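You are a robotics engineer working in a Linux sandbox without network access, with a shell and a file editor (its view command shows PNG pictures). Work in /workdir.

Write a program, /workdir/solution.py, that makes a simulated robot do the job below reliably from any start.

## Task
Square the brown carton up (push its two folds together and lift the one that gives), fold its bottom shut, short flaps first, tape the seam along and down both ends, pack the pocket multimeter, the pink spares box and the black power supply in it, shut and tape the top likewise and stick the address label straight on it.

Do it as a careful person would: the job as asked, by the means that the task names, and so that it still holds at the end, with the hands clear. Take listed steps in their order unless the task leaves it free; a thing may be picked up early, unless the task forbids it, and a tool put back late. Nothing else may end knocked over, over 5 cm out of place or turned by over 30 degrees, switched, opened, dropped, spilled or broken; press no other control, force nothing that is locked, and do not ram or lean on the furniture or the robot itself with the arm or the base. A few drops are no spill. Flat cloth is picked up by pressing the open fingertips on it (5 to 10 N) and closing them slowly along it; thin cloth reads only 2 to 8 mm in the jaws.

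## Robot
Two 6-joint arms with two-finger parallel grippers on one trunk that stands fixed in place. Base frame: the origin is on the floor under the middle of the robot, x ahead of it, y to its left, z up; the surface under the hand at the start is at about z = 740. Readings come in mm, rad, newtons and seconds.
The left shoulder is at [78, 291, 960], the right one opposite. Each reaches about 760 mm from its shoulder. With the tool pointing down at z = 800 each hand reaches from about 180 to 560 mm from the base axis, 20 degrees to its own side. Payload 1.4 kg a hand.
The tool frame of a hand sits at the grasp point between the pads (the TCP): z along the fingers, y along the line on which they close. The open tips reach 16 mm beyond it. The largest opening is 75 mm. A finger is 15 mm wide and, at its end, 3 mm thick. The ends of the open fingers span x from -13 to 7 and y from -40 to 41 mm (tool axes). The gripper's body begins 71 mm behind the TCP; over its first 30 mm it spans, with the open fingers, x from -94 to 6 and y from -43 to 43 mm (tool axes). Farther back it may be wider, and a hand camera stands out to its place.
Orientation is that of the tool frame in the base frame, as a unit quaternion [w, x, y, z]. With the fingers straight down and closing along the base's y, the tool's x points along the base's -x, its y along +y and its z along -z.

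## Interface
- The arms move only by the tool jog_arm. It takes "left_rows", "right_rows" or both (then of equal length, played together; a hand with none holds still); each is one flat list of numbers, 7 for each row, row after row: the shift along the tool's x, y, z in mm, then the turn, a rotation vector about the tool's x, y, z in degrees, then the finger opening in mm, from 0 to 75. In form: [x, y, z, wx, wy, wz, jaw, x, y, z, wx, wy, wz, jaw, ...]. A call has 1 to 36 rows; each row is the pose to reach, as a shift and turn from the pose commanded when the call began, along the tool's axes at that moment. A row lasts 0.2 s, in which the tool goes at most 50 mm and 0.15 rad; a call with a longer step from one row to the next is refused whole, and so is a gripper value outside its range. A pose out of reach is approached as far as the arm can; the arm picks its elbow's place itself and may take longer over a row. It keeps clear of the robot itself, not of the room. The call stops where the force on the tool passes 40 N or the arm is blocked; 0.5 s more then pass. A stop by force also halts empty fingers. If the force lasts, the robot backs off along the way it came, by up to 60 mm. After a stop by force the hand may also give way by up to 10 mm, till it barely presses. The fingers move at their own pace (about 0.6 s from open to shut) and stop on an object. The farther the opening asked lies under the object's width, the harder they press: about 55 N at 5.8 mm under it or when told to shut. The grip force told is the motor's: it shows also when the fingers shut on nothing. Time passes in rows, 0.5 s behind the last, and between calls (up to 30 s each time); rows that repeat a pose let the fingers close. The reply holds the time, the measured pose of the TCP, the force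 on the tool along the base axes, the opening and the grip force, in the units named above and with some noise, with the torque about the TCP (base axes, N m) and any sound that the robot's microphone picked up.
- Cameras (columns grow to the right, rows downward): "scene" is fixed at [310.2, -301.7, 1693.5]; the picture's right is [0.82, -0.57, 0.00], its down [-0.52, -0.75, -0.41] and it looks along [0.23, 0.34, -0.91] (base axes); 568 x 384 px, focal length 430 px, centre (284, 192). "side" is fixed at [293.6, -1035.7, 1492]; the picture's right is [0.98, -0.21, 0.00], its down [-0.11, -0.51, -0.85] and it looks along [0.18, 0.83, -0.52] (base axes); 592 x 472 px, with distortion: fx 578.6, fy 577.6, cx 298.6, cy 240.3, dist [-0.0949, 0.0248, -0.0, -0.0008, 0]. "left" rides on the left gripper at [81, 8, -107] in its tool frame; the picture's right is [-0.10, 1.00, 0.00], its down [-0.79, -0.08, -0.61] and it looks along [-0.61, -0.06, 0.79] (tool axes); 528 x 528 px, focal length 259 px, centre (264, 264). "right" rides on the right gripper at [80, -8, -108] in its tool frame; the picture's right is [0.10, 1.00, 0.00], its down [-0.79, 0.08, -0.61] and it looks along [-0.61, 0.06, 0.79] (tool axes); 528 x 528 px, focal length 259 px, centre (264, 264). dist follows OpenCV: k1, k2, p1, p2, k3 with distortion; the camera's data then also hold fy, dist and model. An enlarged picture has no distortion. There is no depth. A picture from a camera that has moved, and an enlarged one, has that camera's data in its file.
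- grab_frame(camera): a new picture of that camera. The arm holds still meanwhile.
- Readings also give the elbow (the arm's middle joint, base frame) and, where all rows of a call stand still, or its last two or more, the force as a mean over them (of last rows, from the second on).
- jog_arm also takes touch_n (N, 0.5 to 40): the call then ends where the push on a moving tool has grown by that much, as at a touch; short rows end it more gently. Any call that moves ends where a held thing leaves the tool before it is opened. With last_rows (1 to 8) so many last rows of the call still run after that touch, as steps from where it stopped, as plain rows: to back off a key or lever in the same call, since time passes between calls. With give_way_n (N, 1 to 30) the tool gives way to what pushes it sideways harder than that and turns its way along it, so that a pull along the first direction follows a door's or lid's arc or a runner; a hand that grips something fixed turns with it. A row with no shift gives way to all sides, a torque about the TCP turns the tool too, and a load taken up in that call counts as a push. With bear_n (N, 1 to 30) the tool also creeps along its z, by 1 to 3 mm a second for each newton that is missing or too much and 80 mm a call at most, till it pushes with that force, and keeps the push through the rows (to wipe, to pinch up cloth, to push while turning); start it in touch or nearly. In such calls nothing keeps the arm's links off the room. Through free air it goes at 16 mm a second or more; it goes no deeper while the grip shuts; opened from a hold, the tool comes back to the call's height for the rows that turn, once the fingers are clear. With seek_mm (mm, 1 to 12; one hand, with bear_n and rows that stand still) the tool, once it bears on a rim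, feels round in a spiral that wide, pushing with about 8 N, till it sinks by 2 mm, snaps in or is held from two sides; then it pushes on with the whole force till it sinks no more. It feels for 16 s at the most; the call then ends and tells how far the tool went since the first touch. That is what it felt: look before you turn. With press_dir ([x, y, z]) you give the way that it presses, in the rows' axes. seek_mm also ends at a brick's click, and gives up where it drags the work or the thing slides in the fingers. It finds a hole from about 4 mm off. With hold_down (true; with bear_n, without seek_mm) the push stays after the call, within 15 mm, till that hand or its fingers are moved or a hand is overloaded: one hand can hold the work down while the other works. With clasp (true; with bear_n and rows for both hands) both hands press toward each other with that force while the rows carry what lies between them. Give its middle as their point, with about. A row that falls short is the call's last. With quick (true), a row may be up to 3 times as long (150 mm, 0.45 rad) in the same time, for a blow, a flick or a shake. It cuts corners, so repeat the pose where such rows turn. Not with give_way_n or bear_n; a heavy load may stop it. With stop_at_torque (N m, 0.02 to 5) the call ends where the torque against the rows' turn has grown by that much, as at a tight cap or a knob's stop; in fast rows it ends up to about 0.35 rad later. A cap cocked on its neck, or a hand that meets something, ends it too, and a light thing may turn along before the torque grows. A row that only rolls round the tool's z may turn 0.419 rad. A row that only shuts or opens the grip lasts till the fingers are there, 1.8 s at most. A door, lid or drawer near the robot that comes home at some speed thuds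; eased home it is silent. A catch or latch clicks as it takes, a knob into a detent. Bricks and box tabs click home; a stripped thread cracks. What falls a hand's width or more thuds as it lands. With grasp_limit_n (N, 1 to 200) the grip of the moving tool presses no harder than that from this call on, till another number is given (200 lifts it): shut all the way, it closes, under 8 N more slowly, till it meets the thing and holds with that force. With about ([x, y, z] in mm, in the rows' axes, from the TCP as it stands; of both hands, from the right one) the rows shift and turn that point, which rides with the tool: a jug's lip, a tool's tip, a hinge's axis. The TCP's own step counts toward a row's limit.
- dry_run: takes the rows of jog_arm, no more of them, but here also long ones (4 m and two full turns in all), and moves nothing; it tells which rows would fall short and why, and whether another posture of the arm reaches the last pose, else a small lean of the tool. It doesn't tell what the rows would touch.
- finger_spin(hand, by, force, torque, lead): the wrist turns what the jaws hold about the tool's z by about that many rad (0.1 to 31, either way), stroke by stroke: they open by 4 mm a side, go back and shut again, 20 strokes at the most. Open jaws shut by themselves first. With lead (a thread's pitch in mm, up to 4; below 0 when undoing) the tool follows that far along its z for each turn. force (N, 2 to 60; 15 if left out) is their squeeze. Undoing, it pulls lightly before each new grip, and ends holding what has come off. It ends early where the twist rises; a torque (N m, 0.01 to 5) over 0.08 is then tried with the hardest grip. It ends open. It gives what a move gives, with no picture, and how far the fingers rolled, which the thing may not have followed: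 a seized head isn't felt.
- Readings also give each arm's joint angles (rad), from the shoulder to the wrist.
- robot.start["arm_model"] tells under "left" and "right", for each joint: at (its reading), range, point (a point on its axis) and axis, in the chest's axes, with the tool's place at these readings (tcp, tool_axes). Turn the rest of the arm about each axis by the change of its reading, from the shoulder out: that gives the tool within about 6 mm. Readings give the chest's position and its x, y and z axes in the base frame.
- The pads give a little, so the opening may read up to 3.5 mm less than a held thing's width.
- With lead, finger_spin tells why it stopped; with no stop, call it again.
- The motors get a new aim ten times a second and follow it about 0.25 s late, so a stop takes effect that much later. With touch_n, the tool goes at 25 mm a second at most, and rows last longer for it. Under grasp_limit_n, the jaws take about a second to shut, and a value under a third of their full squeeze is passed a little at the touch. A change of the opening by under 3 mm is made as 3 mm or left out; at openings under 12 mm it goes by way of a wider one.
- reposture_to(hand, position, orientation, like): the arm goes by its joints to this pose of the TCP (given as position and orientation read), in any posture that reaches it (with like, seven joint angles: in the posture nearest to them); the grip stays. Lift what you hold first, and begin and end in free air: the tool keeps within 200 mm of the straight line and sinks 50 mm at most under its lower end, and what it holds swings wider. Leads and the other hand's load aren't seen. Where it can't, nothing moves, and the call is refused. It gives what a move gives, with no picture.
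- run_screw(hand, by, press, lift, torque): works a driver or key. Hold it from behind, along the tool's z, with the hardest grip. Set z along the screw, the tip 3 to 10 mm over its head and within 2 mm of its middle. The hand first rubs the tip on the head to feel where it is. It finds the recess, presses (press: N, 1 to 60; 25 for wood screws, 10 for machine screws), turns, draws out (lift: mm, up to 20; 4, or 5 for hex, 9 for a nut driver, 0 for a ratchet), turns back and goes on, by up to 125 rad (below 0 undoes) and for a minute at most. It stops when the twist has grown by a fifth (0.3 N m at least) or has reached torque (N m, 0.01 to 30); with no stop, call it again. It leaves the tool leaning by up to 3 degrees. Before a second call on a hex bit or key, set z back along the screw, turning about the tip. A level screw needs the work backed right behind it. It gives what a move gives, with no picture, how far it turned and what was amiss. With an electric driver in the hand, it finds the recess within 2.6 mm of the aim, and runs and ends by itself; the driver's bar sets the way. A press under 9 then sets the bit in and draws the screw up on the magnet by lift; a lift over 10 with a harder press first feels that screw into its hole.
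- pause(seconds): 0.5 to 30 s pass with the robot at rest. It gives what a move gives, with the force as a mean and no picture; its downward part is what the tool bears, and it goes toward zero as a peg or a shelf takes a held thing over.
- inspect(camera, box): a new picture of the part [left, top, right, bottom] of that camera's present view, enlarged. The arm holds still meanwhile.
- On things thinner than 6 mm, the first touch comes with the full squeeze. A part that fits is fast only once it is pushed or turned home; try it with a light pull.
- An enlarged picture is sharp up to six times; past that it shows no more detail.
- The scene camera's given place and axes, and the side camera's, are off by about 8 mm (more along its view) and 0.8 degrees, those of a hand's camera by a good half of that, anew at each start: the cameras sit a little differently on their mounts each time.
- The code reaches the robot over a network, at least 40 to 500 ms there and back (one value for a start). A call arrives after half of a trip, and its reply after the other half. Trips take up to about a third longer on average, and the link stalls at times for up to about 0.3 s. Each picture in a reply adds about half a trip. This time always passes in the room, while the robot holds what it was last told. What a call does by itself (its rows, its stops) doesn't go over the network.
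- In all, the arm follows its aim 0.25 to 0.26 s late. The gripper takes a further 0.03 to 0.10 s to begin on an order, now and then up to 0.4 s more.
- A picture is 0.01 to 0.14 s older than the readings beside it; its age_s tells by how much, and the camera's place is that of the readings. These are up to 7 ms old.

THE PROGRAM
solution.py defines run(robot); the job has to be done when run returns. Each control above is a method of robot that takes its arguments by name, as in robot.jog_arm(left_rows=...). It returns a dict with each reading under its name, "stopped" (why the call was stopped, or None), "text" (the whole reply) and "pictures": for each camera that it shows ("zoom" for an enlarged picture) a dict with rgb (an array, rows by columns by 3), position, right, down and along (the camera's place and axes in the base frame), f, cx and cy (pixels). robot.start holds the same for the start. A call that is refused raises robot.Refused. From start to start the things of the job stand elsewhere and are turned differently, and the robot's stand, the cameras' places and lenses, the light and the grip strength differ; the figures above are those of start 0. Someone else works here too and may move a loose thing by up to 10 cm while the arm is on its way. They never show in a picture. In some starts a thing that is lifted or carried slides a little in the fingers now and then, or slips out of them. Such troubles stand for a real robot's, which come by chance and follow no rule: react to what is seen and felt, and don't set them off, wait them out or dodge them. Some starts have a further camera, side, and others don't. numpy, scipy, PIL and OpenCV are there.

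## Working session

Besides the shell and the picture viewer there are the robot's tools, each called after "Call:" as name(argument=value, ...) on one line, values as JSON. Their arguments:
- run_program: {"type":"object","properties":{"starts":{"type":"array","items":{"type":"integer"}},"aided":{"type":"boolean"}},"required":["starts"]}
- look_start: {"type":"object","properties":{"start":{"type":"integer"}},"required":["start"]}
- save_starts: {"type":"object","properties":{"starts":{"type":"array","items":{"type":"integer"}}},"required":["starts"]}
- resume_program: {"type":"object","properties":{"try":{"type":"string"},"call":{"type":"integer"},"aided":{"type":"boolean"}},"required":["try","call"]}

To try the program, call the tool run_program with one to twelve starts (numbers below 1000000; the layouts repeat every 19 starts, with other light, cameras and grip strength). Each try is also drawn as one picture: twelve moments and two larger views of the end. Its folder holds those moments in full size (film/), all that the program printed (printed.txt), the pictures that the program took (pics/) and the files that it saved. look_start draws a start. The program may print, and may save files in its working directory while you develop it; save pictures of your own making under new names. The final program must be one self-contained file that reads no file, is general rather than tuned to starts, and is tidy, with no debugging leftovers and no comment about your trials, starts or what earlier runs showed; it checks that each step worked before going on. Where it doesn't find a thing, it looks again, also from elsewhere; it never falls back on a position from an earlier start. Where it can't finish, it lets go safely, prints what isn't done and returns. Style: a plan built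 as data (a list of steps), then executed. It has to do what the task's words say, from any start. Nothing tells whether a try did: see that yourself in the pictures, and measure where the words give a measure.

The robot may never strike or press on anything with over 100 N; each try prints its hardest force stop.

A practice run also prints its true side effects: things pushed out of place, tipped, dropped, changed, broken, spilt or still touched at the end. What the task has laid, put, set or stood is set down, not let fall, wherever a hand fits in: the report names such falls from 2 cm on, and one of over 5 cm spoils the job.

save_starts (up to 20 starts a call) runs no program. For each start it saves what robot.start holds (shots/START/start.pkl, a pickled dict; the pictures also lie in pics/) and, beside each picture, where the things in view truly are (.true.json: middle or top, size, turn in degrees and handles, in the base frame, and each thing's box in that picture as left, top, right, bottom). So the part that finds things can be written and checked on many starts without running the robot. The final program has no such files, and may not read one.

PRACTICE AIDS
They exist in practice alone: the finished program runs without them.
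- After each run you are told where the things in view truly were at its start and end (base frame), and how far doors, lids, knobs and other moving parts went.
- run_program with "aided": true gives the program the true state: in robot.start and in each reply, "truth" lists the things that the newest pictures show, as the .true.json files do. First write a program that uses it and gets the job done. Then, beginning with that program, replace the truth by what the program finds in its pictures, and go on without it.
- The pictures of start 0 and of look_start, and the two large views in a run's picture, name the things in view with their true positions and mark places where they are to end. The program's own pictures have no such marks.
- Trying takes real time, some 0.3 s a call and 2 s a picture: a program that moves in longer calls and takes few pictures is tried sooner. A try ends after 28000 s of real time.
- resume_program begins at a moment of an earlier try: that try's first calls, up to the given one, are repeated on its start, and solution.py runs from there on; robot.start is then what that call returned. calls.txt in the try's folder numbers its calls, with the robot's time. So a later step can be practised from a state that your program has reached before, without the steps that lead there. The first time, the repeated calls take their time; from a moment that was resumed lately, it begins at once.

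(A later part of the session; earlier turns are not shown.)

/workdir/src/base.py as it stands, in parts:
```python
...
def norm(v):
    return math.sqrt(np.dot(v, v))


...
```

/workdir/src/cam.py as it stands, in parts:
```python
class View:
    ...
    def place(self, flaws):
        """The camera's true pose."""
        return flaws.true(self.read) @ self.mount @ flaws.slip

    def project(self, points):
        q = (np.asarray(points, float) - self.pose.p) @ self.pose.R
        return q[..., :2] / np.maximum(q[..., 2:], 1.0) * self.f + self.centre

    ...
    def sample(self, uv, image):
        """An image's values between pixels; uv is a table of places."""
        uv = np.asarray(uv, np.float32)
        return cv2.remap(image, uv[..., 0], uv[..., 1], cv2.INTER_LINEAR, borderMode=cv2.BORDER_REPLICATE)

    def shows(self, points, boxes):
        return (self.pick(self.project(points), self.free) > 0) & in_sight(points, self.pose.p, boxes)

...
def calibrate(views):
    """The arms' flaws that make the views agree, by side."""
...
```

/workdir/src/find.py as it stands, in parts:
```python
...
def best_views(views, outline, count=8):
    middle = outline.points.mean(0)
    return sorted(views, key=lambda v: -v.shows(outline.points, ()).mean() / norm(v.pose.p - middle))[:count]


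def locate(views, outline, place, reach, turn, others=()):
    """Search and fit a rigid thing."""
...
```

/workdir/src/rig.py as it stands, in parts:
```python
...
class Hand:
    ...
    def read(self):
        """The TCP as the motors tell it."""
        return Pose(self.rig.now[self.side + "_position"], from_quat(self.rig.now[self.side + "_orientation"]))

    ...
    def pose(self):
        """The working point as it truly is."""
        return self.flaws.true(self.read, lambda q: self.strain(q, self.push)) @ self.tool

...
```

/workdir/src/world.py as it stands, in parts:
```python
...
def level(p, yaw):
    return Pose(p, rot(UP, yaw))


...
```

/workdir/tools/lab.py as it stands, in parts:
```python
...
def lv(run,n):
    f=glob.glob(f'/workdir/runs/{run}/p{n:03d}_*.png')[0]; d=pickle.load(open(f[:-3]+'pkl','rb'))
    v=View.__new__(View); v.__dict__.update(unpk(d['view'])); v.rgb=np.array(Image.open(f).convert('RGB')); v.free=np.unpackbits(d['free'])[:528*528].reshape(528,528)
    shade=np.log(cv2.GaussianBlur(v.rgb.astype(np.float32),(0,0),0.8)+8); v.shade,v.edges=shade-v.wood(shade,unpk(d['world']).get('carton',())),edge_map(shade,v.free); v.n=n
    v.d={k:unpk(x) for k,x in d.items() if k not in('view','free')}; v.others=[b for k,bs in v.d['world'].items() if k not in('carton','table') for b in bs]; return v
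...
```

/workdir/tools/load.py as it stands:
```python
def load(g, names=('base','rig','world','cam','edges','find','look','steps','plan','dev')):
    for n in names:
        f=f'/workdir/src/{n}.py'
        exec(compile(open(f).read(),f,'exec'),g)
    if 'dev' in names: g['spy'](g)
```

```bash
cd /workdir && cat src/plan.py src/dev.py tools/lab.py tools/go.py tools/build.py
```

```text
def shut(job, rim):
    """How far one end of the carton is shut: 0 open, 1 short flaps in, 2 far flap bent, 3 long flaps in, 4 taped."""
    folded = job.box.folded
    if rim in job.taped:
        return 4
    if folded["far"] > 12:
        return 3 if min(folded["near"], folded["far"]) > 36 else 2
    return int(min(folded["left"], folded["right"]) > 70)


Step = collections.namedtuple("Step", "name action done")


def shutting(end, rim):
    steps = ((f"fold the {end}'s short flaps", fold_short_flaps), (f"bend the {end}'s far flap over them", tuck_far_flap),
             (f"fold the {end}'s long flaps", fold_long_flaps), (f"tape the {end}", tape))
    return [Step(name, action, lambda job, k=k: shut(job, rim) > k) for k, (name, action) in enumerate(steps)]


def packing(name):
    return Step(f"pack the {name}", lambda job: pack(job, name), lambda job: name in job.packed)


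PLAN = [Step("look the table over", survey, lambda job: job.edge is not None),
        Step("share the table out", share_out_table, lambda job: job.work),
        Step("make room", make_room, lambda job: job.tidy),
        Step("square the carton up", square_up, lambda job: job.box),
        Step("stand the carton up", stand_up, lambda job: job.box.stands),
        Step("slide the carton to the work place", slide_carton, lambda job: job.in_place() or job.labelled or job.left.held == LABEL),
        *shutting("bottom", ON_FLAPS),
        Step("lay the carton on its side", lay_down, lambda job: job.box.rim == ON_BOTTOM),
        packing(METER),
        Step("push the multimeter aside", push_meter_aside, meter_is_aside),
        packing(SPARES),
        packing(SUPPLY),
        *shutting("top", ON_BOTTOM),
        Step("put the tape gun back", return_gun, gun_is_back),
        Step("take the label", take_label, lambda job: job.labelled or job.left.held == LABEL),
        Step("lay the label on", lay_label, lambda job: job.labelled),
        Step("press the label down", press_label, lambda job: job.labelled > 1)]


def free_hands(job):
    """Stop pushing, set down what is still in the fingers, and park the hands."""
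    rig = job.rig
    rig.let_go(*SIDES)
    for side, hand in rig.hands.items():
        if hand.held and not job.still_holds(hand):
            name, place = hand.held, release(job, hand, 0)
            job.know(name, level((*place.p[:2], TABLE), bearing(job.places[name].R[:, 0])))
            job.doubted.add(name)
        if not hand.held:
            hand.use(TIP)
            rig.go({side + "_jaw": min(hand.width + 14, 75) if hand.width > hand.jaw + 1.5 else hand.jaw, "rows": 3}, rest=0)
        if job.box and job.box.rim == ON_BOTTOM and not shut(job, ON_BOTTOM) and job.box.holds(hand.goal.p):
            rig.go({side: hand.goal + UP * (TABLE + 205 - hand.goal.p[2])}, speed=70)
        elif not hand.held:
            rig.go({side: hand.goal @ Pose((0, 0, -25))}, speed=60)
    for side in sorted(SIDES, key=lambda side: -rig.hands[side].goal.p[2]):
        if not rig.hands[side].held:
            park(job, side)
    for side, hand in rig.hands.items():
        if hand.held and hand.held != LABEL:
            put_down(job, hand, job.places[hand.held])
            park(job, side)


def take_stock(job):
    """Look afresh at all that may have changed."""
    if job.box:
        box, rim = job.box, ON_BOTTOM if job.taped else ON_FLAPS
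        ways = [box.bent(near=angle, far=angle) for angle in (52, 90) if shut(job, box.rim) == 3]
        if not job.packed:
            ways += [Carton(box.place, rim), lying(box.place, rim)]
            ways += [Carton(box.place, ON_FLAPS, **dict.fromkeys(box.folded, 90))] if job.taped else []
        job.see_carton(*SIDES, afresh=True, or_else=ways, trust=0.3)
    for name in sorted(job.doubted):
        if not (name in ITEMS and job.box and job.box.rim == ON_BOTTOM and job.box.stands and look_inside(job, name)):
            job.see(name, *SIDES, afresh=True)


def carry_out(job, steps):
    """Always do the first step that is not done; after trouble, clear up and take stock first. Returns the steps left."""
    tries, upset = collections.Counter(), False
    while step := next((step for step in steps if not step.done(job)), None):
        tries[step] += 1
        if tries[step] > 6:
            return steps[steps.index(step):]
        job.attempt = tries[step] - 1
        try:
            if upset:
                free_hands(job)
                take_stock(job)
                tries[step], upset = tries[step] - 1, False
            else:
                step.action(job)
                done(job, step)
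        except (Trouble, job.rig.robot.Refused) as trouble:
            print(f"{step.name}: {trouble}")
            failed(job, step, trouble)
            upset = True
    return []


def run(robot):
    job = Job(Rig(robot))
    left = carry_out(job, PLAN)
    with contextlib.suppress(Trouble, robot.Refused):
        free_hands(job)
    print("Not done: " + "; ".join(step.name for step in left) if left else "The job is done.")
# development helpers (never part of the final program)
import json, pickle, os, time, sys
from PIL import Image
np.set_printoptions(precision=1, suppress=True, linewidth=200)
_log = open('log.txt', 'a')
def L(*a):
    print(*a, file=_log); _log.flush()
_n = [0]
def savepic(pic, name, rig=None, truth=None):
    Image.fromarray(pic['rgb']).save(name + '.png')
    d = {k: v for k, v in pic.items() if k != 'rgb'}
    if rig is not None:
        d['now'] = {k: v for k, v in rig.now.items() if k not in ('pictures', 'truth', 'text')}
    d['truth'] = truth
    pickle.dump(d, open(name + '.pkl', 'wb'))
def proj(pic, P):
    d = np.asarray(P, float) - pic['position']
    z = d @ np.asarray(pic['along'])
    return np.stack([pic['cx'] + pic['f'] * (d @ np.asarray(pic['right'])) / z, pic['cy'] + pic['f'] * (d @ np.asarray(pic['down'])) / z], -1)
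FIX = {}; TR = {}
def fixed_cam(rig, cam):
    if cam not in FIX:
        FIX[cam] = rig.robot.start.get('pictures', {}).get(cam) or rig.robot.grab_frame(camera=cam)['pictures'][cam]
    return FIX[cam]
def snap(rig, name, cam='side', at=None, size=250):
    if at is None:
        r = rig.robot.grab_frame(camera=cam); pic = r['pictures'][cam]
    else:
        base = fixed_cam(rig, cam) if cam in ('side', 'scene') else rig.robot.grab_frame(camera=cam)['pictures'][cam]
        u = proj(base, at); H, W = base['rgb'].shape[:2]
        s = base['f'] * size / np.linalg.norm(np.asarray(at) - base['position'])
        sy = s * H / W
        u = [min(max(u[0], s), W - s), min(max(u[1], sy), H - sy)]
        box = [max(0, u[0] - s), max(0, u[1] - sy), min(W, u[0] + s), min(H, u[1] + sy)]
        r = rig.robot.inspect(camera=cam, box=[int(round(b)) for b in box]); pic = r['pictures']['zoom']
    _n[0] += 1
    savepic(pic, f's{_n[0]:03d}_{name}_{cam}', rig, list(TR.values()))
    return pic
CALLS = []
class Counted:
    def __init__(self, robot, n=0):
        self._r, self.n = robot, n
        self.start, self.Refused = robot.start, robot.Refused
    def __getattr__(self, name):
        f = getattr(self._r, name)
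        def call(**k):
            self.n += 1
            r = f(**k)
            for x in (r.get('truth') or []): TR[x['name']] = x
            if r.get('stopped') or 'out of reach' in r.get('text', ''): L('   !! call', self.n, r.get('stopped'), [l for l in r['text'].splitlines() if 'reach' in l][:1])
            if r.get('sound'): L('   sound', self.n, r['sound'])
            return r
        return call
def pk(o):
    return ('P', o.p, o.R) if isinstance(o, Pose) else {k: pk(v) for k, v in o.items()} if isinstance(o, dict) else [pk(v) for v in o] if isinstance(o, list) else ('O', type(o).__name__, pk({k: v for k, v in o.__dict__.items() if k not in ('rig', 'robot')})) if type(o).__name__ in globals() and hasattr(o, '__dict__') and not isinstance(o, np.ndarray) else o
def unpk(o):
    if isinstance(o, tuple) and len(o) == 3 and isinstance(o[0], str) and o[0] == 'P': return Pose(o[1], o[2])
    if isinstance(o, tuple) and len(o) == 3 and isinstance(o[0], str) and o[0] == 'O':
        x = globals()[o[1]].__new__(globals()[o[1]]); x.__dict__.update(unpk(o[2])); return x
    return {k: unpk(v) for k, v in o.items()} if isinstance(o, dict) else [unpk(v) for v in o] if isinstance(o, list) else o
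JOB=[None]; FAKE=os.getcwd().startswith('/tmp/fake')
def mark(job, name):
    rig=job.rig; state={k:v for k,v in job.__dict__.items() if k not in('rig','left','right')}
    pickle.dump(dict(n=rig.robot.n, hands=pk(rig.hands), world=pk(rig.world), now={k: v for k, v in rig.now.items() if k != 'pictures'}, tr=TR, fix=FIX, frame=pk(FRAME), state=pk(state)), open(f'mark_{name}.pkl', 'wb'))
    L(f'MARK {name} call {rig.robot.n} t={rig.now["clock"]:.0f}')
def begin(robot, run=None, name=None):
    if run is None:
        rig = Rig(Counted(robot)); TR.update({x['name']: x for x in robot.start.get('truth') or []})
        for c in ('side', 'scene'):
            if c in robot.start['pictures']: FIX[c] = robot.start['pictures'][c]
        JOB[0]=Job(rig); return JOB[0]
    import glob
    m = pickle.load(open(glob.glob(f'/workdir/runs/{run}*/mark_{name}.pkl')[0], 'rb'))
    rig = Rig.__new__(Rig); rig.robot = Counted(robot, m['n']); rig.now = m['now']
    rig.hands = unpk(m['hands']); rig.left, rig.right = rig.hands['left'], rig.hands['right']
    for h in rig.hands.values(): h.rig = rig; h.__dict__.setdefault('astray',False)
    rig.world = {**unpk(m['world']),'stand':STAND}; TR.update(m['tr']); FIX.update(m['fix']); FRAME[:]=unpk(m['frame'])
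    JOB[0]=job=Job(rig); job.__dict__.update(unpk(m['state'])); job.brink=job.brink or 300; job.packed=job.packed if isinstance(job.packed,dict) else dict.fromkeys(job.packed,ORIGIN); job.labelled=int(job.labelled); return job
FRAME=[]
def note(*a):
    rig=JOB[0].rig
    if os.environ.get("N")==a[0]: print(*a)
    if not FAKE: line(rig,' '.join(str(np.round(x,1)) if not isinstance(x,str) else x for x in a)+' '+' '.join(x[7:] for x in rig.now['text'].splitlines() if x.startswith('heard')))
def true_place(name):
    key,off,k={FLAT:('brown carton',(0,0,0),0),GUN:('blue tape gun',(35,11,0),0),LEAFLET:('carton leaflet',(0,-93,0),0),LABEL:(LABEL,(0,0,0),0)}.get(name,(name,(0,0,0),90))
    if key in TR: return level((*TR[key]['centre'][:2],TABLE),TR[key]['yaw']+k)@Pose(off)
def off(p,t,period=360):
    if t is None or not FRAME: return ''
    t=FRAME[0]@t; return f'err {(t.inv()@p.p)[:2]} {wrap(bearing(p.R[:,0])-bearing(t.R[:,0]),period):.1f}'
def spy(g):
    snap0,loc0,lc0,survey0=Job.snapshot,locate,locate_carton,survey
    def snapshot(self,side,bare=False):
        v=snap0(self,side,bare); _n[0]+=1; v.n=_n[0]; f=f'p{_n[0]:03d}_{"held_" if bare else ""}{side}'; Image.fromarray(v.rgb).save(f+'.png')
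        pickle.dump(dict(view=pk({k:x for k,x in v.__dict__.items() if k not in('rgb','shade','edges','free')}),free=np.packbits(v.free),truth=dict(TR),box=pk(self.box),world=pk(self.rig.world),frame=pk(FRAME),hands=pk(self.rig.hands),now={k:x for k,x in self.rig.now.items() if k!='pictures'},places=pk(self.places)),open(f+'.pkl','wb')); return v
    def loc(views,outline,*a):
        t=time.time(); s=loc0(views,outline,*a); n=next(k for k,o in [*LOOKS.items(),*INSIDE_LOOKS.items()] if o is outline)
        if len(views)<5 or not s.sure: L(f'   see {n.split()[0 if n==SPARES else -1]} p{views[0].n} e{s.edges:.2f} c{s.colours:.2f} d{s.doubt:.1f} {"" if s.sure else "UNSURE"} moved',vec(*a[0].gap(s.found)),off(s.found,true_place(n),180 if n in ITEMS else 360))
        return s
    def lc(views,box,*a):
        t=time.time(); s=lc0(views,box,*a); b=s.found; w=[TR.get(f'brown carton {k} wall') for k in SIDES]
        tp=level((*(np.add(w[0]['centre'],w[1]['centre'])/2)[:2],TABLE),TR['brown carton']['yaw']) if all(w) else None
        L(f'   see box p{views[0].n} e{s.edges:.2f} d{s.doubt:.1f} {"" if s.sure else "UNSURE"} moved',vec(*box.pose.gap(b.pose)),off(b.place,tp,180),f'skew {b.skew:.0f}/{90-w[0]["now"] if w[0] else 0:.0f}',np.round(list(b.folded.values())).astype(int),flaps(),f'{time.time()-t:.0f}s')
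        return s
    def sv(job):
        survey0(job); N=[n for n in job.places if true_place(n)]
        if N:
            A,B=(np.array([f(n).p[:2] for n in N]) for f in(true_place,job.places.get)); a,b=A-A.mean(0),B-B.mean(0); R=rot(UP,math.degrees(math.atan2(np.sum(a[:,0]*b[:,1]-a[:,1]*b[:,0]),np.sum(a*b))))
            FRAME[:]=[Pose(vec(*B.mean(0),0)-R@vec(*A.mean(0),0),R)]; L('survey edge',job.edge,job.brink,'worst',round(max(norm((FRAME[0]@true_place(n)).p-job.places[n].p) for n in N),1))
    if not FAKE: Job.snapshot=snapshot; g['locate']=loc; g['locate_carton']=lc; PLAN[0]=PLAN[0]._replace(action=sv)
MARKS=dict(zip([x.name for x in PLAN],'survey share room square stood slid short tuck long tape up pm aside pp ps short2 tuck2 long2 tape2 back got laid label'.split()))
class Stop(BaseException): pass
LAST=[None]; NT=[0,99]
def done(job,step):
    n=MARKS[step.name]
    if FAKE: L(n)
    else: mark(job,n)
    if n==LAST[0]: raise Stop
def failed(job,step,e):
    import traceback; NT[0]+=1; L('TROUBLE',MARKS[step.name],e,'@'+'>'.join(f'{f.name}:{f.lineno}' for f in traceback.extract_tb(e.__traceback__) if f.filename.endswith('steps.py')))
    if not FAKE: line(job.rig,'   at'); snap(job.rig,'trouble','scene'); mark(job,f'trouble{NT[0]}')
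    if NT[0]>=NT[1] or FAKE: raise Stop
def play(job,last=None,troubles=99,upset=False):
    LAST[0]=last; NT[:]=0,troubles
    try:
        if upset: free_hands(job); take_stock(job)
        left=carry_out(job,PLAN); L('LEFT',[MARKS[x.name] for x in left]); free_hands(job)
    except Stop: pass
    except Exception:
        import traceback
        if FAKE: raise
        L(traceback.format_exc(limit=-4))
def flaps():
    return ' '.join(f"{''.join(w[0] if w not in ('bottom','back') else ('B' if w=='bottom' else 'k') for w in n.split()[2:4])}={x['now']:.0f}" for n,x in sorted(TR.items()) if 'now' in x and abs(x['now'])>0.6 and 'back wall' not in n and 'right wall' not in n)
def line(rig, tag, sides=SIDES):
    c = TR.get('brown carton', {})
    L(tag, *(s[0]+'m%d,%d,%d F%d,%d,%d'%(*np.round(rig.hands[s].miss),*np.round(rig.now.get(s+"_mean force",rig.now[s+"_force"]))) for s in sides), flaps(), 'C', *(int(v) for v in [*c.get('centre',()),c.get('yaw',0),c.get('tilt',0)]))
def dsnap(name,size=110):
    if FAKE: return
    job=JOB[0]; snap(job.rig,name,'side' if 'side' in FIX else 'scene',label_place(job.box)@vec(0,20,10),size)
def snap_on(tag,size=120,at=None):
    """take zoomed pictures whenever note(tag) is called"""
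    g=globals(); old=g['note']
    def n2(*a):
        old(*a); rig=JOB[0].rig
        if a[0]==tag:
            for c in FIX: snap(rig,tag,c,at() if at else (rig.left.pose.p+rig.right.pose.p)/2,size)
    g['note']=n2
# offline helpers: exec(open('/workdir/tools/lab.py').read())
import sys,glob; sys.path.insert(0,'/workdir/tools')
from load import load; import os; os.makedirs('/tmp/w',exist_ok=True); os.chdir('/tmp/w'); load(globals())
ALL=pickle.load(open('/workdir/tools/layouts.pkl','rb'))
EDGES=[300,154,310,180,150,194,150,300,290,150,230,156,335,320,296,345,220,290,196]
class R0:
    Refused=ZeroDivisionError
    start=pickle.load(open('/workdir/shots/0/start.pkl','rb'))
def newjob(n=None):
    job=Job(Rig(R0)); JOB[0]=job
    if n is not None:
        for k,p in unpk(ALL[n]).items(): job.know(FLAT if k=='carton' else k,p)
        job.edge=EDGES[n]; job.gun_home=job.places[GUN]
    return job
def lv(run,n):
    f=glob.glob(f'/workdir/runs/{run}/p{n:03d}_*.png')[0]; d=pickle.load(open(f[:-3]+'pkl','rb'))
    v=View.__new__(View); v.__dict__.update(unpk(d['view'])); v.rgb=np.array(Image.open(f).convert('RGB')); v.free=np.unpackbits(d['free'])[:528*528].reshape(528,528)
    shade=np.log(cv2.GaussianBlur(v.rgb.astype(np.float32),(0,0),0.8)+8); v.shade,v.edges=shade-v.wood(shade,unpk(d['world']).get('carton',())),edge_map(shade,v.free); v.n=n
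    v.d={k:unpk(x) for k,x in d.items() if k not in('view','free')}; v.others=[b for k,bs in v.d['world'].items() if k not in('carton','table') for b in bs]; return v
def draw(v,*outlines,crop=None,k=1,others=()):
    im=cv2.resize(v.rgb,None,fx=k,fy=k,interpolation=cv2.INTER_CUBIC)
    for o,c in zip(outlines,[(255,0,0),(0,255,0),(0,200,255)]):
        for u in v.project(o.points[v.shows(o.points,[*o.boxes,*others])]): cv2.circle(im,tuple(int(x) for x in (u+.5)*k),1,c,-1)
    if crop is not None:
        c=np.clip(v.project(crop[0]),crop[1],528-crop[1]).astype(int)*k; r=crop[1]*k; im=im[c[1]-r:c[1]+r,c[0]-r:c[0]+r]
    return im
def tile(ims,cols=4,out='/workdir/v/a.png'):
    h,w=max(i.shape[0] for i in ims),max(i.shape[1] for i in ims); W=np.zeros((h*((len(ims)+cols-1)//cols),w*cols,3),np.uint8)
    for j,i in enumerate(ims): W[j//cols*h:j//cols*h+i.shape[0],j%cols*w:j%cols*w+i.shape[1]]=i
    Image.fromarray(W).save(out)
def held_view(run,n):
    v=lv(run,n); h=v.d['hands'][v.side]
    class RG: now=v.d['now']
    h.rig=RG; return v,h
def atmark(run,name):
    job=begin(R0,run,name); return job
def topview(job,extra=(),k=0.9):
    im=np.full((int(620*k),int(1150*k),3),255,np.uint8); P=lambda p:(int((480-p[1])*k),int((760-p[0])*k))
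    for b in (job.kept_free if job.kept_free is not None else ()): cv2.circle(im,P(b),int(b[3]*k),(235,235,200),-1)
    for name,bs in job.rig.world.items():
        for b in bs if name!='table' else ():
            c=np.array([P(b.pose@(b.half*s)) for s in itertools.product((-1,1),repeat=3)],np.int32); cv2.polylines(im,[cv2.convexHull(c)],True,{METER:(200,160,0),SPARES:(255,0,160),SUPPLY:(0,0,0)}.get(name,(90,90,255)),1+(name in ITEMS))
    cv2.line(im,P((job.edge,480)),P((job.edge,-670)),(0,160,0)); cv2.line(im,P((140,job.brink)),P((760,job.brink)),(0,160,0))
    for p in extra: cv2.circle(im,P(p),2,(255,0,0),-1)
    return im
# go.py LAST NTROUBLES [RUN MARK [extra code]]: write the dev solution.py (from the start, or resumed at a mark) and print the call number
import sys,re,glob
a=sys.argv[1:]; src="import sys; sys.path.insert(0,'/workdir/tools')\nfrom load import load; load(globals())\ndef run(robot):\n"
if len(a)<3: src+=f"    play(begin(robot),'{a[0]}',{a[1]})\n"
else:
    src+=f"    job=begin(robot,'{a[2]}','{a[3]}'); {a[4] if a[4:] else 'pass'}\n    play(job,'{a[0]}',{a[1]},{a[3].startswith('trouble')})\n"
    print(re.findall(f'MARK {a[3]} call \\d+',open(glob.glob(f'/workdir/runs/{a[2]}*/log.txt')[0]).read()))
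open('/workdir/solution.py','w').write(src)
# build.py: write the final, self-contained solution.py from src/
import re
parts=[open(f'/workdir/src/{m}.py').read().strip('\n') for m in 'base rig world cam edges find look steps plan'.split()]
text='\n\n\n'.join(parts)+'\n'
text=re.sub(r'^ *(note|dsnap|done|failed)\(.*\n','',text,flags=re.M)
open('/workdir/solution.py','w').write(text); open('/workdir/old/final.py','w').write(text); compile(text,'solution.py','exec'); print(len(text.splitlines()),'lines')
```

```bash
cd /workdir && ls -d runs/069* && grep -E 'TROUBLE|UNSURE|orange|!!' runs/069_start15/log.txt | cut -c1-170 | head -20; echo; grep -E 'TROUBLE|UNSURE|orange|!!|MARK' runs/069_start11/log.txt | cut -c1-200 | sed 's/ lm.*//' | head -70; echo; grep -E 'TROUBLE|orange' runs/069_start18/log.txt | cut -c1-200 | sed 's/ lm.*//'
```

```text
runs/069_start11
runs/069_start12
runs/069_start15
runs/069_start16
runs/069_start17
runs/069_start18
   see pink p1 e0.68 c0.14 d0.1 UNSURE moved [102.1  83.6] 
TROUBLE survey the pink spares box is not to be seen @
   see pink p30 e0.67 c0.20 d0.1 UNSURE moved [102.9  95.9] 
TROUBLE survey the pink spares box is not to be seen @
   see pink p59 e0.70 c0.15 d0.2 UNSURE moved [102.3  96.3] 
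TROUBLE survey the pink spares box is not to be seen @
   see pink p88 e0.70 c0.19 d0.2 UNSURE moved [100.9  83.6] 
TROUBLE survey the pink spares box is not to be seen @
   see pink p117 e0.72 c0.19 d0.2 UNSURE moved [102.5  96.2] 
TROUBLE survey the pink spares box is not to be seen @

MARK survey call 61 t=141
MARK share call 61 t=141
TROUBLE room the thing is out of reach @make_room:244>drag_item:208
MARK trouble1 call 64 t=176
   see pink p31 e0.73 c0.14 d0.2 UNSURE moved [0.4 0.2] err [-0.9 -0.3] -0.0
   see pink p31 e0.73 c0.14 d0.2 UNSURE moved [0.4 0.2] err [-0.9 -0.3] -0.0
   see pink p32 e0.66 c0.27 d0.4 UNSURE moved [1.5 0.4] err [-1.9  0.3] 0.6
   see pink p31 e0.72 c0.22 d0.2 UNSURE moved [0.7 0. ] err [-1.2 -0.1] 0.2
TROUBLE room the pink spares box is not in the fingers @make_room:244>move_aside:239>shift_item:224>shift:156>pick_up:105
MARK trouble2 call 82 t=224
   see pink p35 e0.19 c0.29 d0.8 UNSURE moved [56.4 10.2] err [-0.1 10.5] -16.3
MARK room call 93 t=246
MARK square call 130 t=356
MARK stood call 143 t=397
MARK short call 160 t=453
MARK tuck call 174 t=503
MARK long call 190 t=550
orange [8.5 8.1 8.2 8.4 8.3 8.4 8.4 8.2 8.2 8.2 8.3 8.3 8.3 8.1 7.8] [nan 5.9 6.6] [1.  1.1 1.1] 
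orange [8.5 8.1 8.2 8.4 8.3 8.4 8.4 8.2 8.2 8.3 8.3 8.3 8.3 8.2 8. ] [6.6 6.8 7. ] [2.7 2.6 2.7] 
MARK tape call 259 t=710
   see box p81 e0.11 d0.3 UNSURE moved [55.5  4. ] err [-12.  -50.9] -2.8 skew 1/3 [ 1 -1 -1 -2] kB=90 kt=1 fB=90 ft=1 lB=91 lw=87 rB=90 2s
   see box p81 e0.15 d0.1 UNSURE moved [55.3  3.8] err [ -8.9 -51.1] -2.6 skew -0/3 [90 90 90 90] kB=90 kt=1 fB=90 ft=1 lB=91 lw=87 rB=90 2s
MARK up call 274 t=754
MARK stood call 287 t=794
TROUBLE pm the pocket multimeter is out of reach @pack:710>hand_over:704
MARK trouble3 call 288 t=794
   see box p87 e0.15 d0.3 UNSURE moved [4.9 0.2] err [ 4.6 -1.6] -0.2 skew 4/3 [ 0  0 47 37] kB=90 kt=1 fB=90 ft=-1 lB=90 lw=87 rB=90 2s
   see box p87 e0.26 d0.2 UNSURE moved [3.1 0.2] err [0.9 1. ] -0.3 skew -0/3 [90 90 90 90] kB=90 kt=1 fB=90 ft=-1 lB=90 lw=87 rB=90 1s
TROUBLE pm the pocket multimeter is out of reach @pack:710>hand_over:704
MARK trouble4 call 300 t=828
   see box p90 e0.15 d0.3 UNSURE moved [9.  1.2] err [3.5 7.9] 0.9 skew 3/3 [ 0 -1 51 39] kB=90 kt=1 fB=90 ft=-1 lB=90 lw=87 rB=90 2s
TROUBLE pm the pocket multimeter is out of reach @pack:710>hand_over:704
MARK trouble5 call 312 t=868

orange [9.4 8.9 8.5 8.6 8.9 8.5 8.7 8.6 8.5 8.5 8.5 8.5 8.4 8.3 8.3] [8.9 9.  8. ] [nan nan nan] 
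orange [9.4 8.9 8.9 8.6 8.9 8.5 8.7 8.6 8.5 8.6 8.5 8.5 8.4 8.3 8.4] [8.9 9.  8. ] [0.7 0.6 0.6] 
orange [9.4 8.9 8.9 8.8 8.9 8.8 8.7 8.7 8.5 8.6 8.5 8.5 8.4 8.3 8.4] [8.9 9.  8. ] [0.7 0.8 0.8] 
TROUBLE tape there is tape missing on the right end @tape:578>check_tape:600
orange [9.  8.4 8.5 8.5 8.3 8.  8.3 8.3 8.8 8.5 8.6 8.4 8.4 8.2 8.3] [nan nan 6.2] [1.6 1.5 1.2] 
orange [9.2 8.5 8.7 8.7 8.7 8.7 8.8 8.7 8.8 8.7 8.6 8.4 8.5 8.5 8.4] [nan nan 6.2] [1.9 1.9 1.7] 
orange [9.2 8.5 8.7 8.7 8.7 8.7 8.8 8.7 8.8 8.7 8.6 8.4 8.5 8.6 8.4] [6.2 6.1 6.2] [1.9 1.9 1.7] 
orange [8.8 8.6 8.4 8.8 8.7 8.9 8.6 8.8 8.4 8.4 8.6 8.5 8.5 8.5 8.3] [nan 5.5 5.7] [2.6 3.2 3.9] 
orange [8.8 8.6 8.6 8.8 8.7 8.9 8.6 8.9 8.8 8.7 8.6 8.6 8.5 8.5 8.4] [5.9 5.6 5.8] [3.3 3.8 4.4] 
```

```bash
cd /workdir && cat src/cam.py | sed -n 1,75p; cat src/world.py | sed -n 1,190p
```

```text
class View:
    """A picture of a hand's camera: pose.R has the picture's right, down and along as columns."""

    def __init__(self, pic, side, read, true, slip, balls, boxes):
        self.rgb, self.side, self.read = pic["rgb"], side, read
        self.f, self.centre = pic["f"], vec(pic["cx"], pic["cy"]) - 0.5
        axes = np.column_stack([pic["right"], pic["down"], pic["along"]])
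        self.mount = read.inv() @ Pose(pic["position"], Rotation.from_matrix(axes).as_matrix())
        self.pose = true @ self.mount @ slip
        self.free = np.ones(self.rgb.shape[:2], np.uint8)
        for (x, y, z), r in zip(self.pose.inv() @ balls[:, :3], balls[:, 3]):
            if z > r + 25:
                radius = self.f * (r + 8) * norm((x, y, z)) / z ** 2
                cv2.circle(self.free, tuple(int(c) for c in self.centre + self.f * vec(x, y) / z), int(min(radius, 400)), 0, -1)
        self.free[:3], self.free[-3:], self.free[:, :3], self.free[:, -3:] = 0, 0, 0, 0
        shade = np.log(cv2.GaussianBlur(self.rgb.astype(np.float32), (0, 0), 0.8) + 8)
        self.shade, self.edges = shade - self.wood(shade, boxes), edge_map(shade, self.free)

    def wood(self, shade, boxes):
        """The shade that the table top has in this picture, where the boxes do not hide it."""
        points = np.array([(x, y, TABLE) for x in range(330, 620, 12) for y in range(-650, 300, 12)], float)
        seen = self.pick(self.project(points), shade)[self.shows(points, boxes)]
        seen = seen if len(seen) > 40 else shade[self.free > 0]
        woody = np.all(np.abs(np.diff(seen) + (0.3, 0.38)) < (0.2, 0.28), axis=1)
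        return np.median(seen[woody] if woody.sum() > 20 else seen, axis=0)

    def place(self, flaws):
        """The camera's true pose."""
        return flaws.true(self.read) @ self.mount @ flaws.slip

    def project(self, points):
        q = (np.asarray(points, float) - self.pose.p) @ self.pose.R
        return q[..., :2] / np.maximum(q[..., 2:], 1.0) * self.f + self.centre

    def rays(self, uv):
        """Unit rays through these pixels, in the camera's axes."""
        xy = (np.asarray(uv, float) - self.centre) / self.f
        rays = np.concatenate([xy, np.ones_like(xy[..., :1])], -1)
        return rays / np.linalg.norm(rays, axis=-1, keepdims=True)

    def pick(self, uv, image):
        """An image's nearest pixels."""
        h, w = image.shape[:2]
        return image[np.clip(uv[..., 1] + 0.5, 0, h - 1).astype(int), np.clip(uv[..., 0] + 0.5, 0, w - 1).astype(int)]

    def sample(self, uv, image):
        """An image's values between pixels; uv is a table of places."""
        uv = np.asarray(uv, np.float32)
        return cv2.remap(image, uv[..., 0], uv[..., 1], cv2.INTER_LINEAR, borderMode=cv2.BORDER_REPLICATE)

    def shows(self, points, boxes):
        return (self.pick(self.project(points), self.free) > 0) & in_sight(points, self.pose.p, boxes)

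    def edges_near(self, points, ways, offsets):
        """The pixels and normals of points on lines, and how clear an edge runs beside each, by offset."""
        uv = self.project(points)
        along = self.project(points + ways) - uv
        normal = along[:, ::-1] * (1, -1) / (np.linalg.norm(along, axis=1, keepdims=True) + 1e-9)
        found = self.sample(uv[:, None] + normal[:, None] * offsets[:, None], self.edges)
        return uv, normal, np.sum(found * doubled(normal)[:, None], -1)


def feature_tracks(views):
    """Points that at least three views show: for each sighting the view, the point and the ray."""
    sift, rays, marks, links = cv2.SIFT_create(2000, contrastThreshold=0.012, enable_precise_upscale=True), [], [], []
    for view in views:
        spots, described = sift.detectAndCompute(cv2.GaussianBlur(cv2.cvtColor(view.rgb, cv2.COLOR_RGB2GRAY), (0, 0), 0.8), view.free)
        rays.append(view.rays(np.reshape([s.pt for s in spots], (-1, 2))))
        marks.append(np.sqrt(described / described.sum(1, keepdims=True)) if spots else np.zeros((0, 128)))
    first = np.cumsum([0] + [len(r) for r in rays])
    for i, j in itertools.combinations([k for k, r in enumerate(rays) if len(r) > 20], 2):
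        alike = marks[i] @ marks[j].T
        b, (second, best) = alike.argmax(1), np.partition(alike, -2, axis=1)[:, -2:].T
        a = np.nonzero((alike.argmax(0)[b] == np.arange(len(b))) & (1 - best < 0.7 * (1 - second)))[0]
        normal = np.cross(rays[i][a] @ views[i].pose.R.T, rays[j][b[a]] @ views[j].pose.R.T)
class Box:
    def __init__(self, pose, size):
        self.pose, self.half = pose, np.array(size, float) / 2

    def distance(self, points):
        q = np.abs((points - self.pose.p) @ self.pose.R) - self.half
        return np.linalg.norm(np.maximum(q, 0), axis=-1) + np.minimum(q.max(-1), 0)

    def at(self, place):
        return Box(place @ self.pose, 2 * self.half)


def block(pose, x, y, z):
    """A box given by its spans along the axes of a pose."""
    spans = np.array([x, y, z], float)
    return Box(pose @ Pose(spans.mean(1)), np.abs(spans[:, 1] - spans[:, 0]))


def level(p, yaw):
    return Pose(p, rot(UP, yaw))


def string_of_balls(a, b, radius, step=None, n=None):
    n = n or max(1, math.ceil(norm(np.subtract(b, a)) / (step or radius)))
    return np.column_stack([np.linspace(a, b, n + 1), np.full(n + 1, radius)])


@functools.lru_cache(None)
def hand_balls(side, jaw):
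    """The hand as balls (x, y, z, radius) in the TCP's axes."""
    eye = (86, 8 if side == "left" else -8, -114)
    parts = [string_of_balls((-43, 0, -120), (-43, 0, -165), 34), string_of_balls((-10, 0, -135), eye, 8, 16), [(*eye, 19)]]
    for s in (-1, 1):
        for f in np.linspace(0, 1, 8):
            for y in (jaw / 2 + 1.5, jaw / 2 + 1.5 + 20 * f):
                parts.append(string_of_balls((6, s * y, 15 - 86 * f), (-7 - 86 * f, s * y, 15 - 86 * f), 1.5, 16))
        for y in (15, 42):
            parts.append(string_of_balls((-8, s * y, -86), (-80, s * y, -86), 15))
    return np.vstack(parts)


def arm_balls(side, tcp, jaw, carried=None):
    """Hand, wrist and arm as balls in the base frame."""
    balls = hand_balls(side, round(jaw / 5) * 5)
    if carried is not None:
        balls = np.vstack([balls, carried])
    q = joints_for(side, tcp.p, tcp.R)[0]
    r = heading(math.degrees(q[0]) * (-1 if side == "left" else 1))
    along = lambda pitch: r * math.sin(pitch) + UP * math.cos(pitch)
    elbow = vec(60, 300 if side == "left" else -300, 960) + r * 20 + along(q[1]) * UPPER
    knuckle = tcp @ vec(-CRANK, 0, -HAND)
    link, out = along(q[1] + q[2] + q[3]), along(q[1] + q[2] + q[3] - math.pi / 2)
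    wrist, motor = knuckle - link * WRIST, Pose(knuckle, np.column_stack([link, cross(out, link), out]))
    return np.vstack([carried_along(tcp, balls), carried_along(motor, MOTOR_BALLS),
                      string_of_balls(knuckle, wrist, 42, n=2), string_of_balls(wrist, elbow, 44, n=FOREARM_BALLS - 1)])


def clearance(balls, boxes):
    return min((np.min(b.distance(balls[:, :3]) - balls[:, 3]) for b in boxes), default=500.0)


def apart(balls, others):
    return np.min(cdist(balls[:, :3], others[:, :3]) - balls[:, 3:] - others[:, 3])


TABLE_TOP = block(ORIGIN, (-500, 1500), (-1500, 1500), (0, TABLE))
STAND = [block(ORIGIN, (-300, 168), (-450, 450), (0, 884)), *(block(ORIGIN, (0, 120), (s * 245, s * 355), (0, 1005)) for s in (-1, 1))]
TRUNK_FRONT, FOREARM_BALLS = 95.0, 7
MOTOR_BALLS = np.array([(19 * cos(a), 19 * sin(a), z, 15) for a in range(0, 360, 60) for z in (52, 79)])

LONG, WIDE, HIGH, FLAP, CARD = 220.0, 150.0, 96.0, 76.0, 3.5
ON_FLAPS, ON_BOTTOM = HIGH + FLAP, HIGH + CARD


class Carton:
    """The opened carton. Its pose lies in the middle of its lower end, x to the right, z to its upper end;
    rim is the height of the upper creases, skew how far it is out of square, folded how far the upper flaps are bent in."""
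    PLACES = {"left": (-1, 0), "right": (1, 0), "near": (0, -1), "far": (0, 1)}

    def __init__(self, pose, rim, skew=0.0, **folded):
        self.pose, self.rim, self.skew = pose, rim, skew
        self.folded = {**dict.fromkeys(self.PLACES, 0.0), **folded}
        self.u, self.t = pose.R[:, 0], cross(UP, pose.R[:, 0])
        self.stands, self.flat = pose.R[2, 2] > 0.7, min(self.folded["near"], self.folded["far"]) > 84
        self.place = level((*(pose @ vec(0, 0, rim - HIGH / 2))[:2], TABLE), bearing(self.u))

    def bent(self, **folded):
        return Carton(self.pose, self.rim, self.skew, **{**self.folded, **folded})

    def moved(self, pose):
        return Carton(pose, self.rim, self.skew, **self.folded)

    def loose(self):
        """The flaps that have been bent and lie uppermost, unless they are held flat."""
        bent = [name for name, angle in self.folded.items() if angle > 15 and not self.flat]
        return [name for name in bent if name not in SIDES] or bent

    def at(self, x=0.0, y=0.0, z=0.0):
        return self.pose @ vec(x, y, self.rim + z)

    def holds(self, point):
        """Whether a point lies between the walls or the upright flaps."""
        return block(self.pose, (-LONG / 2, LONG / 2), (-WIDE / 2, WIDE / 2), (0, self.rim + FLAP)).distance(point) < 0

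    def flap(self, name, angle=None):
        """A flap's pose: in the middle of its crease, y outward from its face, z toward its free edge."""
        (x, y), s, c = self.PLACES[name], sin(self.skew), cos(self.skew)
        out, up = self.pose.R @ vec(x * c, y - x * s, 0), self.pose.R[:, 2]
        upright = Pose(self.at(x * LONG / 2 + y * s * WIDE / 2, y * c * WIDE / 2, -CARD * abs(x)), frame(up, y=out))
        return upright.turned(cross(out, up), self.folded[name] if angle is None else angle)

    def leaf(self, name, angle=None):
        half = (WIDE if self.PLACES[name][0] else LONG) / 2 - 3
        return block(self.flap(name, angle), (-half, half), (0, CARD), (0, FLAP))

    def boxes(self):
        parts = []
        for name, (x, _) in self.PLACES.items():
            crease, half, wall = self.flap(name, 0), (WIDE if x else LONG) / 2, HIGH - 2 * CARD * abs(x)
            parts.append(block(crease, (-half, half), (0, CARD), (-wall, 0)))
            if not (self.flat and x):
                parts.append(self.leaf(name))
            if self.rim == ON_FLAPS:
                parts.append(block(crease, (3 - half, half - 3), (0, CARD), (-wall - FLAP, -wall)))
        if self.rim == ON_BOTTOM:
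            parts.append(block(self.pose, (-LONG / 2, LONG / 2), (-WIDE / 2, WIDE / 2), (0, 2 * CARD)))
        return parts


def lying(place, rim, skew=0.0):
    """The carton on its side with the upper end toward the robot; place is on the table under the middle of its walls."""
    return Carton(place @ Pose((0, rim - HIGH / 2, WIDE / 2 * cos(skew) + CARD), rot((1, 0, 0), 90)), rim, skew)


def flat_carton(place, opened=2.0):
    """The panels of the carton lying on its front wall; place is under the middle of that wall, x toward the right fold."""
    boxes, corner = [], place @ Pose((-LONG / 2, 0, CARD + 1))
    for length, turn in ((LONG, opened), (WIDE, 180 - opened), (LONG, opened), (WIDE, 0)):
        crease = HIGH / 2 - (CARD if length == WIDE else 0)
        boxes.append(block(corner, (0, length), (-crease, crease), (-CARD, 0)))
        boxes += [block(corner, (3, length - 3), (s * crease, s * (crease + FLAP)), (-CARD, 0)) for s in (-1, 1)]
        corner = corner @ Pose((length, 0, 0), rot((0, -1, 0), turn))
    return boxes


def brick(x, y, z):
    return block(ORIGIN, (-x / 2, x / 2), (-y / 2, y / 2), (0, z))


def carried_along(place, balls):
    return np.column_stack([place @ balls[:, :3], balls[:, 3]])


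FLAT, GUN, LABEL, LEAFLET = "flat carton", "tape gun", "address label", "leaflet"
METER, SPARES, SUPPLY = "pocket multimeter", "pink spares box", "black power supply"
ITEMS = {METER: (105.0, 55.0, 29.0), SPARES: (90.0, 50.0, 28.0), SUPPLY: (80.0, 45.0, 30.0)}
LABEL_HEIGHT, SHEET = 75.0, Pose((0, 0, 0), rot((-1, 0, 0), 28))
PINCH = Pose((0, -40, LABEL_HEIGHT))
LABEL_BALLS = np.vstack([string_of_balls(PINCH @ (x, 0, 0), PINCH @ (x, 85, -14), 18) for x in (-22, 22)])

# Each thing's axes start on the table: under an item's middle (x along it), the label's middle (y into the feeder),
# the middle of the leaflet's foot (y backward) and the middle of the gun's roll (x toward its nose).
BODIES = {**{name: [brick(*size)] for name, size in ITEMS.items()},
          FLAT: [block(ORIGIN, (-110, 260), (-124, 124), (0, 13))],
          LABEL: [block(ORIGIN, (-60, 60), (-33, 85), (0, 76)), block(ORIGIN, (-39, 39), (-58, 0), (73, 77))],
          LEAFLET: [block(SHEET, (-210, 210), (0, 100), (0, 300))],
          GUN: [block(level((0, 0, 0), yaw), (-52, 52), (-24, 24), (0, 56)) for yaw in (0, 45, 90, 135)]
          + [block(ORIGIN, (-186, -55), (-37, -13), (0, 46)), block(level((0, 0, 0), -30), (50, 132), (-14, 24), (0, 58))]}
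ROLLER, HANDLE = Pose((103.5, -61, 30)), vec(-88, -25.5, 26)
GUN_BALLS = np.vstack([[(28 * cos(a), 28 * sin(a), 30, 27) for a in range(0, 360, 45)],
                       string_of_balls((-175, -25, 30), (-60, -25, 30), 16), string_of_balls((104, -61, 10), (104, -61, 46), 12),
                       string_of_balls((88, -38, 8), (88, -38, 50), 7), string_of_balls((-55, -40, 3), (95, -60, 3), 5, 15)])


def item_balls(name):
    length, width, height = ITEMS[name]
    r = height / 2
    return np.vstack([string_of_balls((r - length / 2, y, r), (length / 2 - r, y, r), r) for y in (r - width / 2, width / 2 - r)])


# How a thing is held: its width at the grip, the opening and the force for it, its shape, its working point and its load.
Hold = collections.namedtuple("Hold", "width opening force balls point load")
HOLDS = {**{name: Hold(size[1] - 2, size[1] + 20, 22, item_balls(name), ORIGIN, (1.0, UP * 15)) for name, size in ITEMS.items()},
         GUN: Hold(22, 60, 200, GUN_BALLS, ROLLER, (4.0, vec(-105, 50, -5))), LABEL: Hold(0, 14, 20, LABEL_BALLS, PINCH, None)}
```

```bash
cd /workdir && cat > /tmp/w/c1.py <<'E'
exec(open('/workdir/tools/lab.py').read())
import re
# colour statistics for pink / gun in all saved views where the place is known
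rows=[]
for run in sorted(glob.glob('/workdir/runs/06[2589]_start*')):
    r=os.path.basename(run); fs=sorted(glob.glob(run+'/p*_*.pkl'))
    out=collections.defaultdict(list)
    for f in fs:
        n=int(os.path.basename(f)[1:4])
        if n<29 or n>48: continue
        v=lv(r,n); P=v.d['places']
        for name,col in ((SPARES,'pink'),(GUN,'orange'),(GUN,'blue'),(METER,'yellow'),(LABEL,'white'),(SUPPLY,'black')):
            if name in P and name in v.d['world']:
                o=LOOKS[name].at(P[name]); pts=o.colours[col]; k=v.shows(pts,[b for kk,bs in v.d['world'].items() if kk not in(name,'table') for b in bs])
                if k.mean()>0.8 and norm(v.pose.p-pts.mean(0))<480:
                    s=v.sample(v.project(pts)[None],v.shade)[0][k]; out[col].append(np.median(np.stack([s[:,0]-s[:,1],s[:,2]-s[:,1],s[:,1]],-1),0))
    print(r[4:],' | '.join(f'{c[:2]} '+' '.join('%.2f'%x for x in np.median(out[c],0)) for c in ('pink','orange','blue','yellow','white','black') if out[c]))
E
python3 /tmp/w/c1.py
```

```text
start0 bl -0.15 0.32 -0.96
start10 pi 0.23 0.32 -0.12 | bl -0.56 0.67 -0.31 | ye -0.01 -0.10 -0.13 | bl -0.15 0.30 -0.92
start14 pi 0.08 0.33 0.10 | or 0.13 -0.31 0.00 | bl -0.40 0.57 -0.26 | ye -0.05 -0.36 0.06 | bl -0.13 0.29 -0.91
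start16 pi 0.16 0.33 0.08 | or 0.19 -0.42 -0.15 | bl -0.14 0.30 -0.91
start7 or 0.17 -0.47 -0.09 | bl -0.55 0.63 -0.30 | bl -0.12 0.28 -0.75
start9 pi 0.23 0.27 -0.18 | or 0.18 -0.38 -0.08 | ye 0.00 -0.49 0.32 | bl -0.17 0.26 -0.89
start1 pi 0.24 0.28 -0.01 | ye 0.03 -0.72 0.17 | bl -0.15 0.28 -0.77
start2 pi -0.00 0.05 0.10 | ye -0.02 -0.18 -0.17 | wh -0.25 0.38 0.39 | bl -0.16 0.31 -0.80
start3 pi 0.23 0.29 -0.09 | or -0.02 0.03 -0.24 | bl -0.53 0.65 -0.42 | ye 0.03 -0.25 -0.36 | wh -0.27 0.37 0.69 | bl -0.16 0.32 -0.87
start4 pi 0.18 0.30 0.19 | or 0.19 -0.46 -0.14 | ye 0.04 -0.72 0.07
start5 pi 0.25 0.31 -0.07 | or 0.17 -0.32 -0.05 | ye 0.02 -0.78 0.26 | bl -0.16 0.29 -0.64
start6 pi 0.26 0.34 -0.34 | ye 0.03 -0.48 -0.11 | bl -0.16 0.30 -0.95
start8 bl -0.55 0.65 -0.32 | bl -0.14 0.29 -0.82
start1 pi 0.23 0.26 -0.03 | ye 0.04 -0.61 0.18 | wh -0.26 0.31 0.88 | bl -0.15 0.28 -0.77
start10 pi 0.22 0.33 -0.21 | ye 0.05 -0.52 -0.12 | bl -0.14 0.27 -0.87
start11 
start12 pi -0.02 0.34 0.17 | ye 0.00 -0.53 -0.02 | wh -0.28 0.37 0.45 | bl -0.09 0.21 -0.83
start13 pi 0.05 0.35 0.04 | or 0.17 -0.43 0.01
start4 
start9 pi 0.25 0.26 -0.19 | or 0.18 -0.37 -0.08 | ye -0.01 -0.50 0.38 | bl -0.18 0.31 -0.58
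start11 pi 0.19 0.27 -0.06 | bl -0.56 0.68 -0.25 | ye 0.05 -0.53 -0.27 | wh -0.24 0.28 0.64
start12 ye 0.02 -0.67 -0.01 | bl -0.13 0.27 -0.86
start15 
start16 pi 0.22 0.33 0.01 | or 0.18 -0.42 -0.14 | ye 0.03 -0.83 -0.15 | bl -0.15 0.29 -0.96
start17 pi 0.20 0.32 -0.18 | ye -0.09 -0.17 -0.12 | wh -0.27 0.42 0.62 | bl -0.15 0.27 -0.86
start18 bl -0.55 0.65 -0.34 | ye 0.04 -0.66 -0.06 | bl -0.13 0.25 -1.20
```

```bash
cd /workdir && cat > /tmp/w/c2.py <<'E'
exec(open('/workdir/tools/lab.py').read())
# survey views, calibrated: per-thing sightings and colour statistics
S={}
for r in sys.argv[1:]:
    fs=sorted(glob.glob(f'/workdir/runs/{r}/p0[0-3]*_*.pkl')); vs=[]
    for f in fs:
        v=lv(r,int(os.path.basename(f)[1:4]))
        if 'unknown' not in v.d['world'] or len(vs)>=28: break
        vs.append(v)
    fl=calibrate(vs)
    for v in vs: v.pose=v.place(fl[v.side])
    out={}
    for name in LOOKS:
        x,y,*reach=ZONES[name]; s=locate(vs,LOOKS[name],level((x,y,TABLE),-90),reach,90 if name in (*ITEMS,LEAFLET) else 180)
        o=LOOKS[name].at(s.found); d={}
        for col,pts in o.colours.items():
            a=[]
            for v in best_views(vs,o):
                sh=v.sample(v.project(pts)[None],v.shade)[0][v.shows(pts,())]; a.append(np.stack([sh[:,0]-sh[:,1],sh[:,2]-sh[:,1],sh[:,1]],-1))
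            d[col]=np.vstack(a)
        out[name]=(s.edges,s.colours,d)
    pickle.dump(out,open(f'/tmp/w/col_{r}.pkl','wb'))
    print(r,' '.join(f'{n.split()[-1][:4]} e{e:.2f} c{c:.2f}' for n,(e,c,_) in out.items()),flush=True)
E
(python3 /tmp/w/c2.py 069_start11 069_start12 069_start15 069_start16 069_start17 069_start18 062_start0 062_start7 062_start14 > /tmp/w/o1.txt 2>&1 &  python3 /tmp/w/c2.py 068_start1 068_start4 068_start9 068_start10 068_start13 065_start2 065_start3 065_start5 065_start6 065_start8 > /tmp/w/o2.txt 2>&1; wait); cat /tmp/w/o1.txt /tmp/w/o2.txt
```

```text
Still running in the background as job /tmp/bash_jobs.1000/89f31dc87ffb (pid 14433).
```

```bash
cat /tmp/w/o1.txt /tmp/w/o2.txt; nproc; uptime
```

```text
069_start11 cart e0.38 c0.91 mult e0.45 c0.44 box e0.58 c0.65 supp e0.66 c0.74 labe e0.49 c0.67 gun e0.60 c0.69 leaf e0.54 c0.87
069_start12 cart e0.40 c0.96 mult e0.46 c0.47 box e0.60 c0.47 supp e0.76 c0.73 labe e0.92 c0.73 gun e0.57 c0.74 leaf e0.72 c0.82
069_start15 cart e0.39 c0.98 mult e0.61 c0.50 box e0.52 c0.21 supp e0.75 c0.66 labe e0.68 c0.62 gun e0.50 c0.66 leaf e0.35 c0.86
069_start16 cart e0.45 c0.96 mult e0.61 c0.52 box e0.66 c0.64 supp e0.77 c0.83 labe e0.90 c0.74 gun e0.65 c0.77 leaf e0.61 c0.84
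069_start17 cart e0.41 c0.97 mult e0.63 c0.55 box e0.61 c0.34 supp e0.74 c0.75 labe e0.88 c0.72 gun e0.68 c0.75 leaf e0.67 c0.83
069_start18 cart e0.41 c0.97 mult e0.58 c0.63 box e0.66 c0.85 supp e0.83 c0.77 labe e0.92 c0.70 gun e0.61 c0.60 leaf e0.51 c0.79
062_start0 cart e0.32 c0.98 mult e0.54 c0.40 box e0.52 c0.63 supp e0.74 c0.73 labe e0.45 c0.60 gun e0.39 c0.68 leaf e0.40 c0.85
062_start7 cart e0.41 c0.98 mult e0.65 c0.57 box e0.67 c0.69 supp e0.84 c0.73 labe e0.90 c0.76 gun e0.64 c0.73 leaf e0.69 c0.84
062_start14 cart e0.45 c0.98 mult e0.61 c0.56 box e0.67 c0.33 supp e0.86 c0.75 labe e0.99 c0.74 gun e0.62 c0.75 leaf e0.68 c0.80
068_start1 cart e0.44 c0.94 mult e0.53 c0.54 box e0.67 c0.72 supp e0.86 c0.74 labe e1.07 c0.69 gun e0.65 c0.68 leaf e0.62 c0.77
068_start4 cart e0.41 c0.93 mult e0.49 c0.53 box e0.64 c0.74 supp e0.72 c0.73 labe e0.65 c0.57 gun e0.59 c0.64 leaf e0.57 c0.76
068_start9 cart e0.49 c0.97 mult e0.57 c0.63 box e0.73 c0.91 supp e0.88 c0.84 labe e1.05 c0.70 gun e0.70 c0.62 leaf e0.72 c0.83
068_start10 cart e0.41 c0.99 mult e0.55 c0.66 box e0.64 c0.78 supp e0.78 c0.82 labe e0.88 c0.84 gun e0.68 c0.85 leaf e0.68 c0.81
068_start13 cart e0.37 c0.99 mult e0.53 c0.64 box e0.65 c0.71 supp e0.77 c0.68 labe e0.87 c0.82 gun e0.61 c0.68 leaf e0.69 c0.86
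065_start2 cart e0.37 c0.99 mult e0.57 c0.52 box e0.64 c0.38 supp e0.87 c0.60 labe e0.94 c0.75 gun e0.64 c0.74 leaf e0.72 c0.84
065_start3 cart e0.43 c0.96 mult e0.56 c0.59 box e0.70 c0.84 supp e0.78 c0.85 labe e0.88 c0.83 gun e0.56 c0.73 leaf e0.48 c0.80
065_start5 cart e0.42 c0.97 mult e0.55 c0.59 box e0.69 c0.88 supp e0.84 c0.80 labe e0.98 c0.61 gun e0.62 c0.72 leaf e0.66 c0.82
065_start6 cart e0.47 c0.95 mult e0.66 c0.66 box e0.64 c0.86 supp e0.79 c0.81 labe e1.01 c0.68 gun e0.66 c0.75 leaf e0.64 c0.81
2
 23:40:29 up 13:01,  0 users,  load average: 2.56, 2.81, 1.93
```

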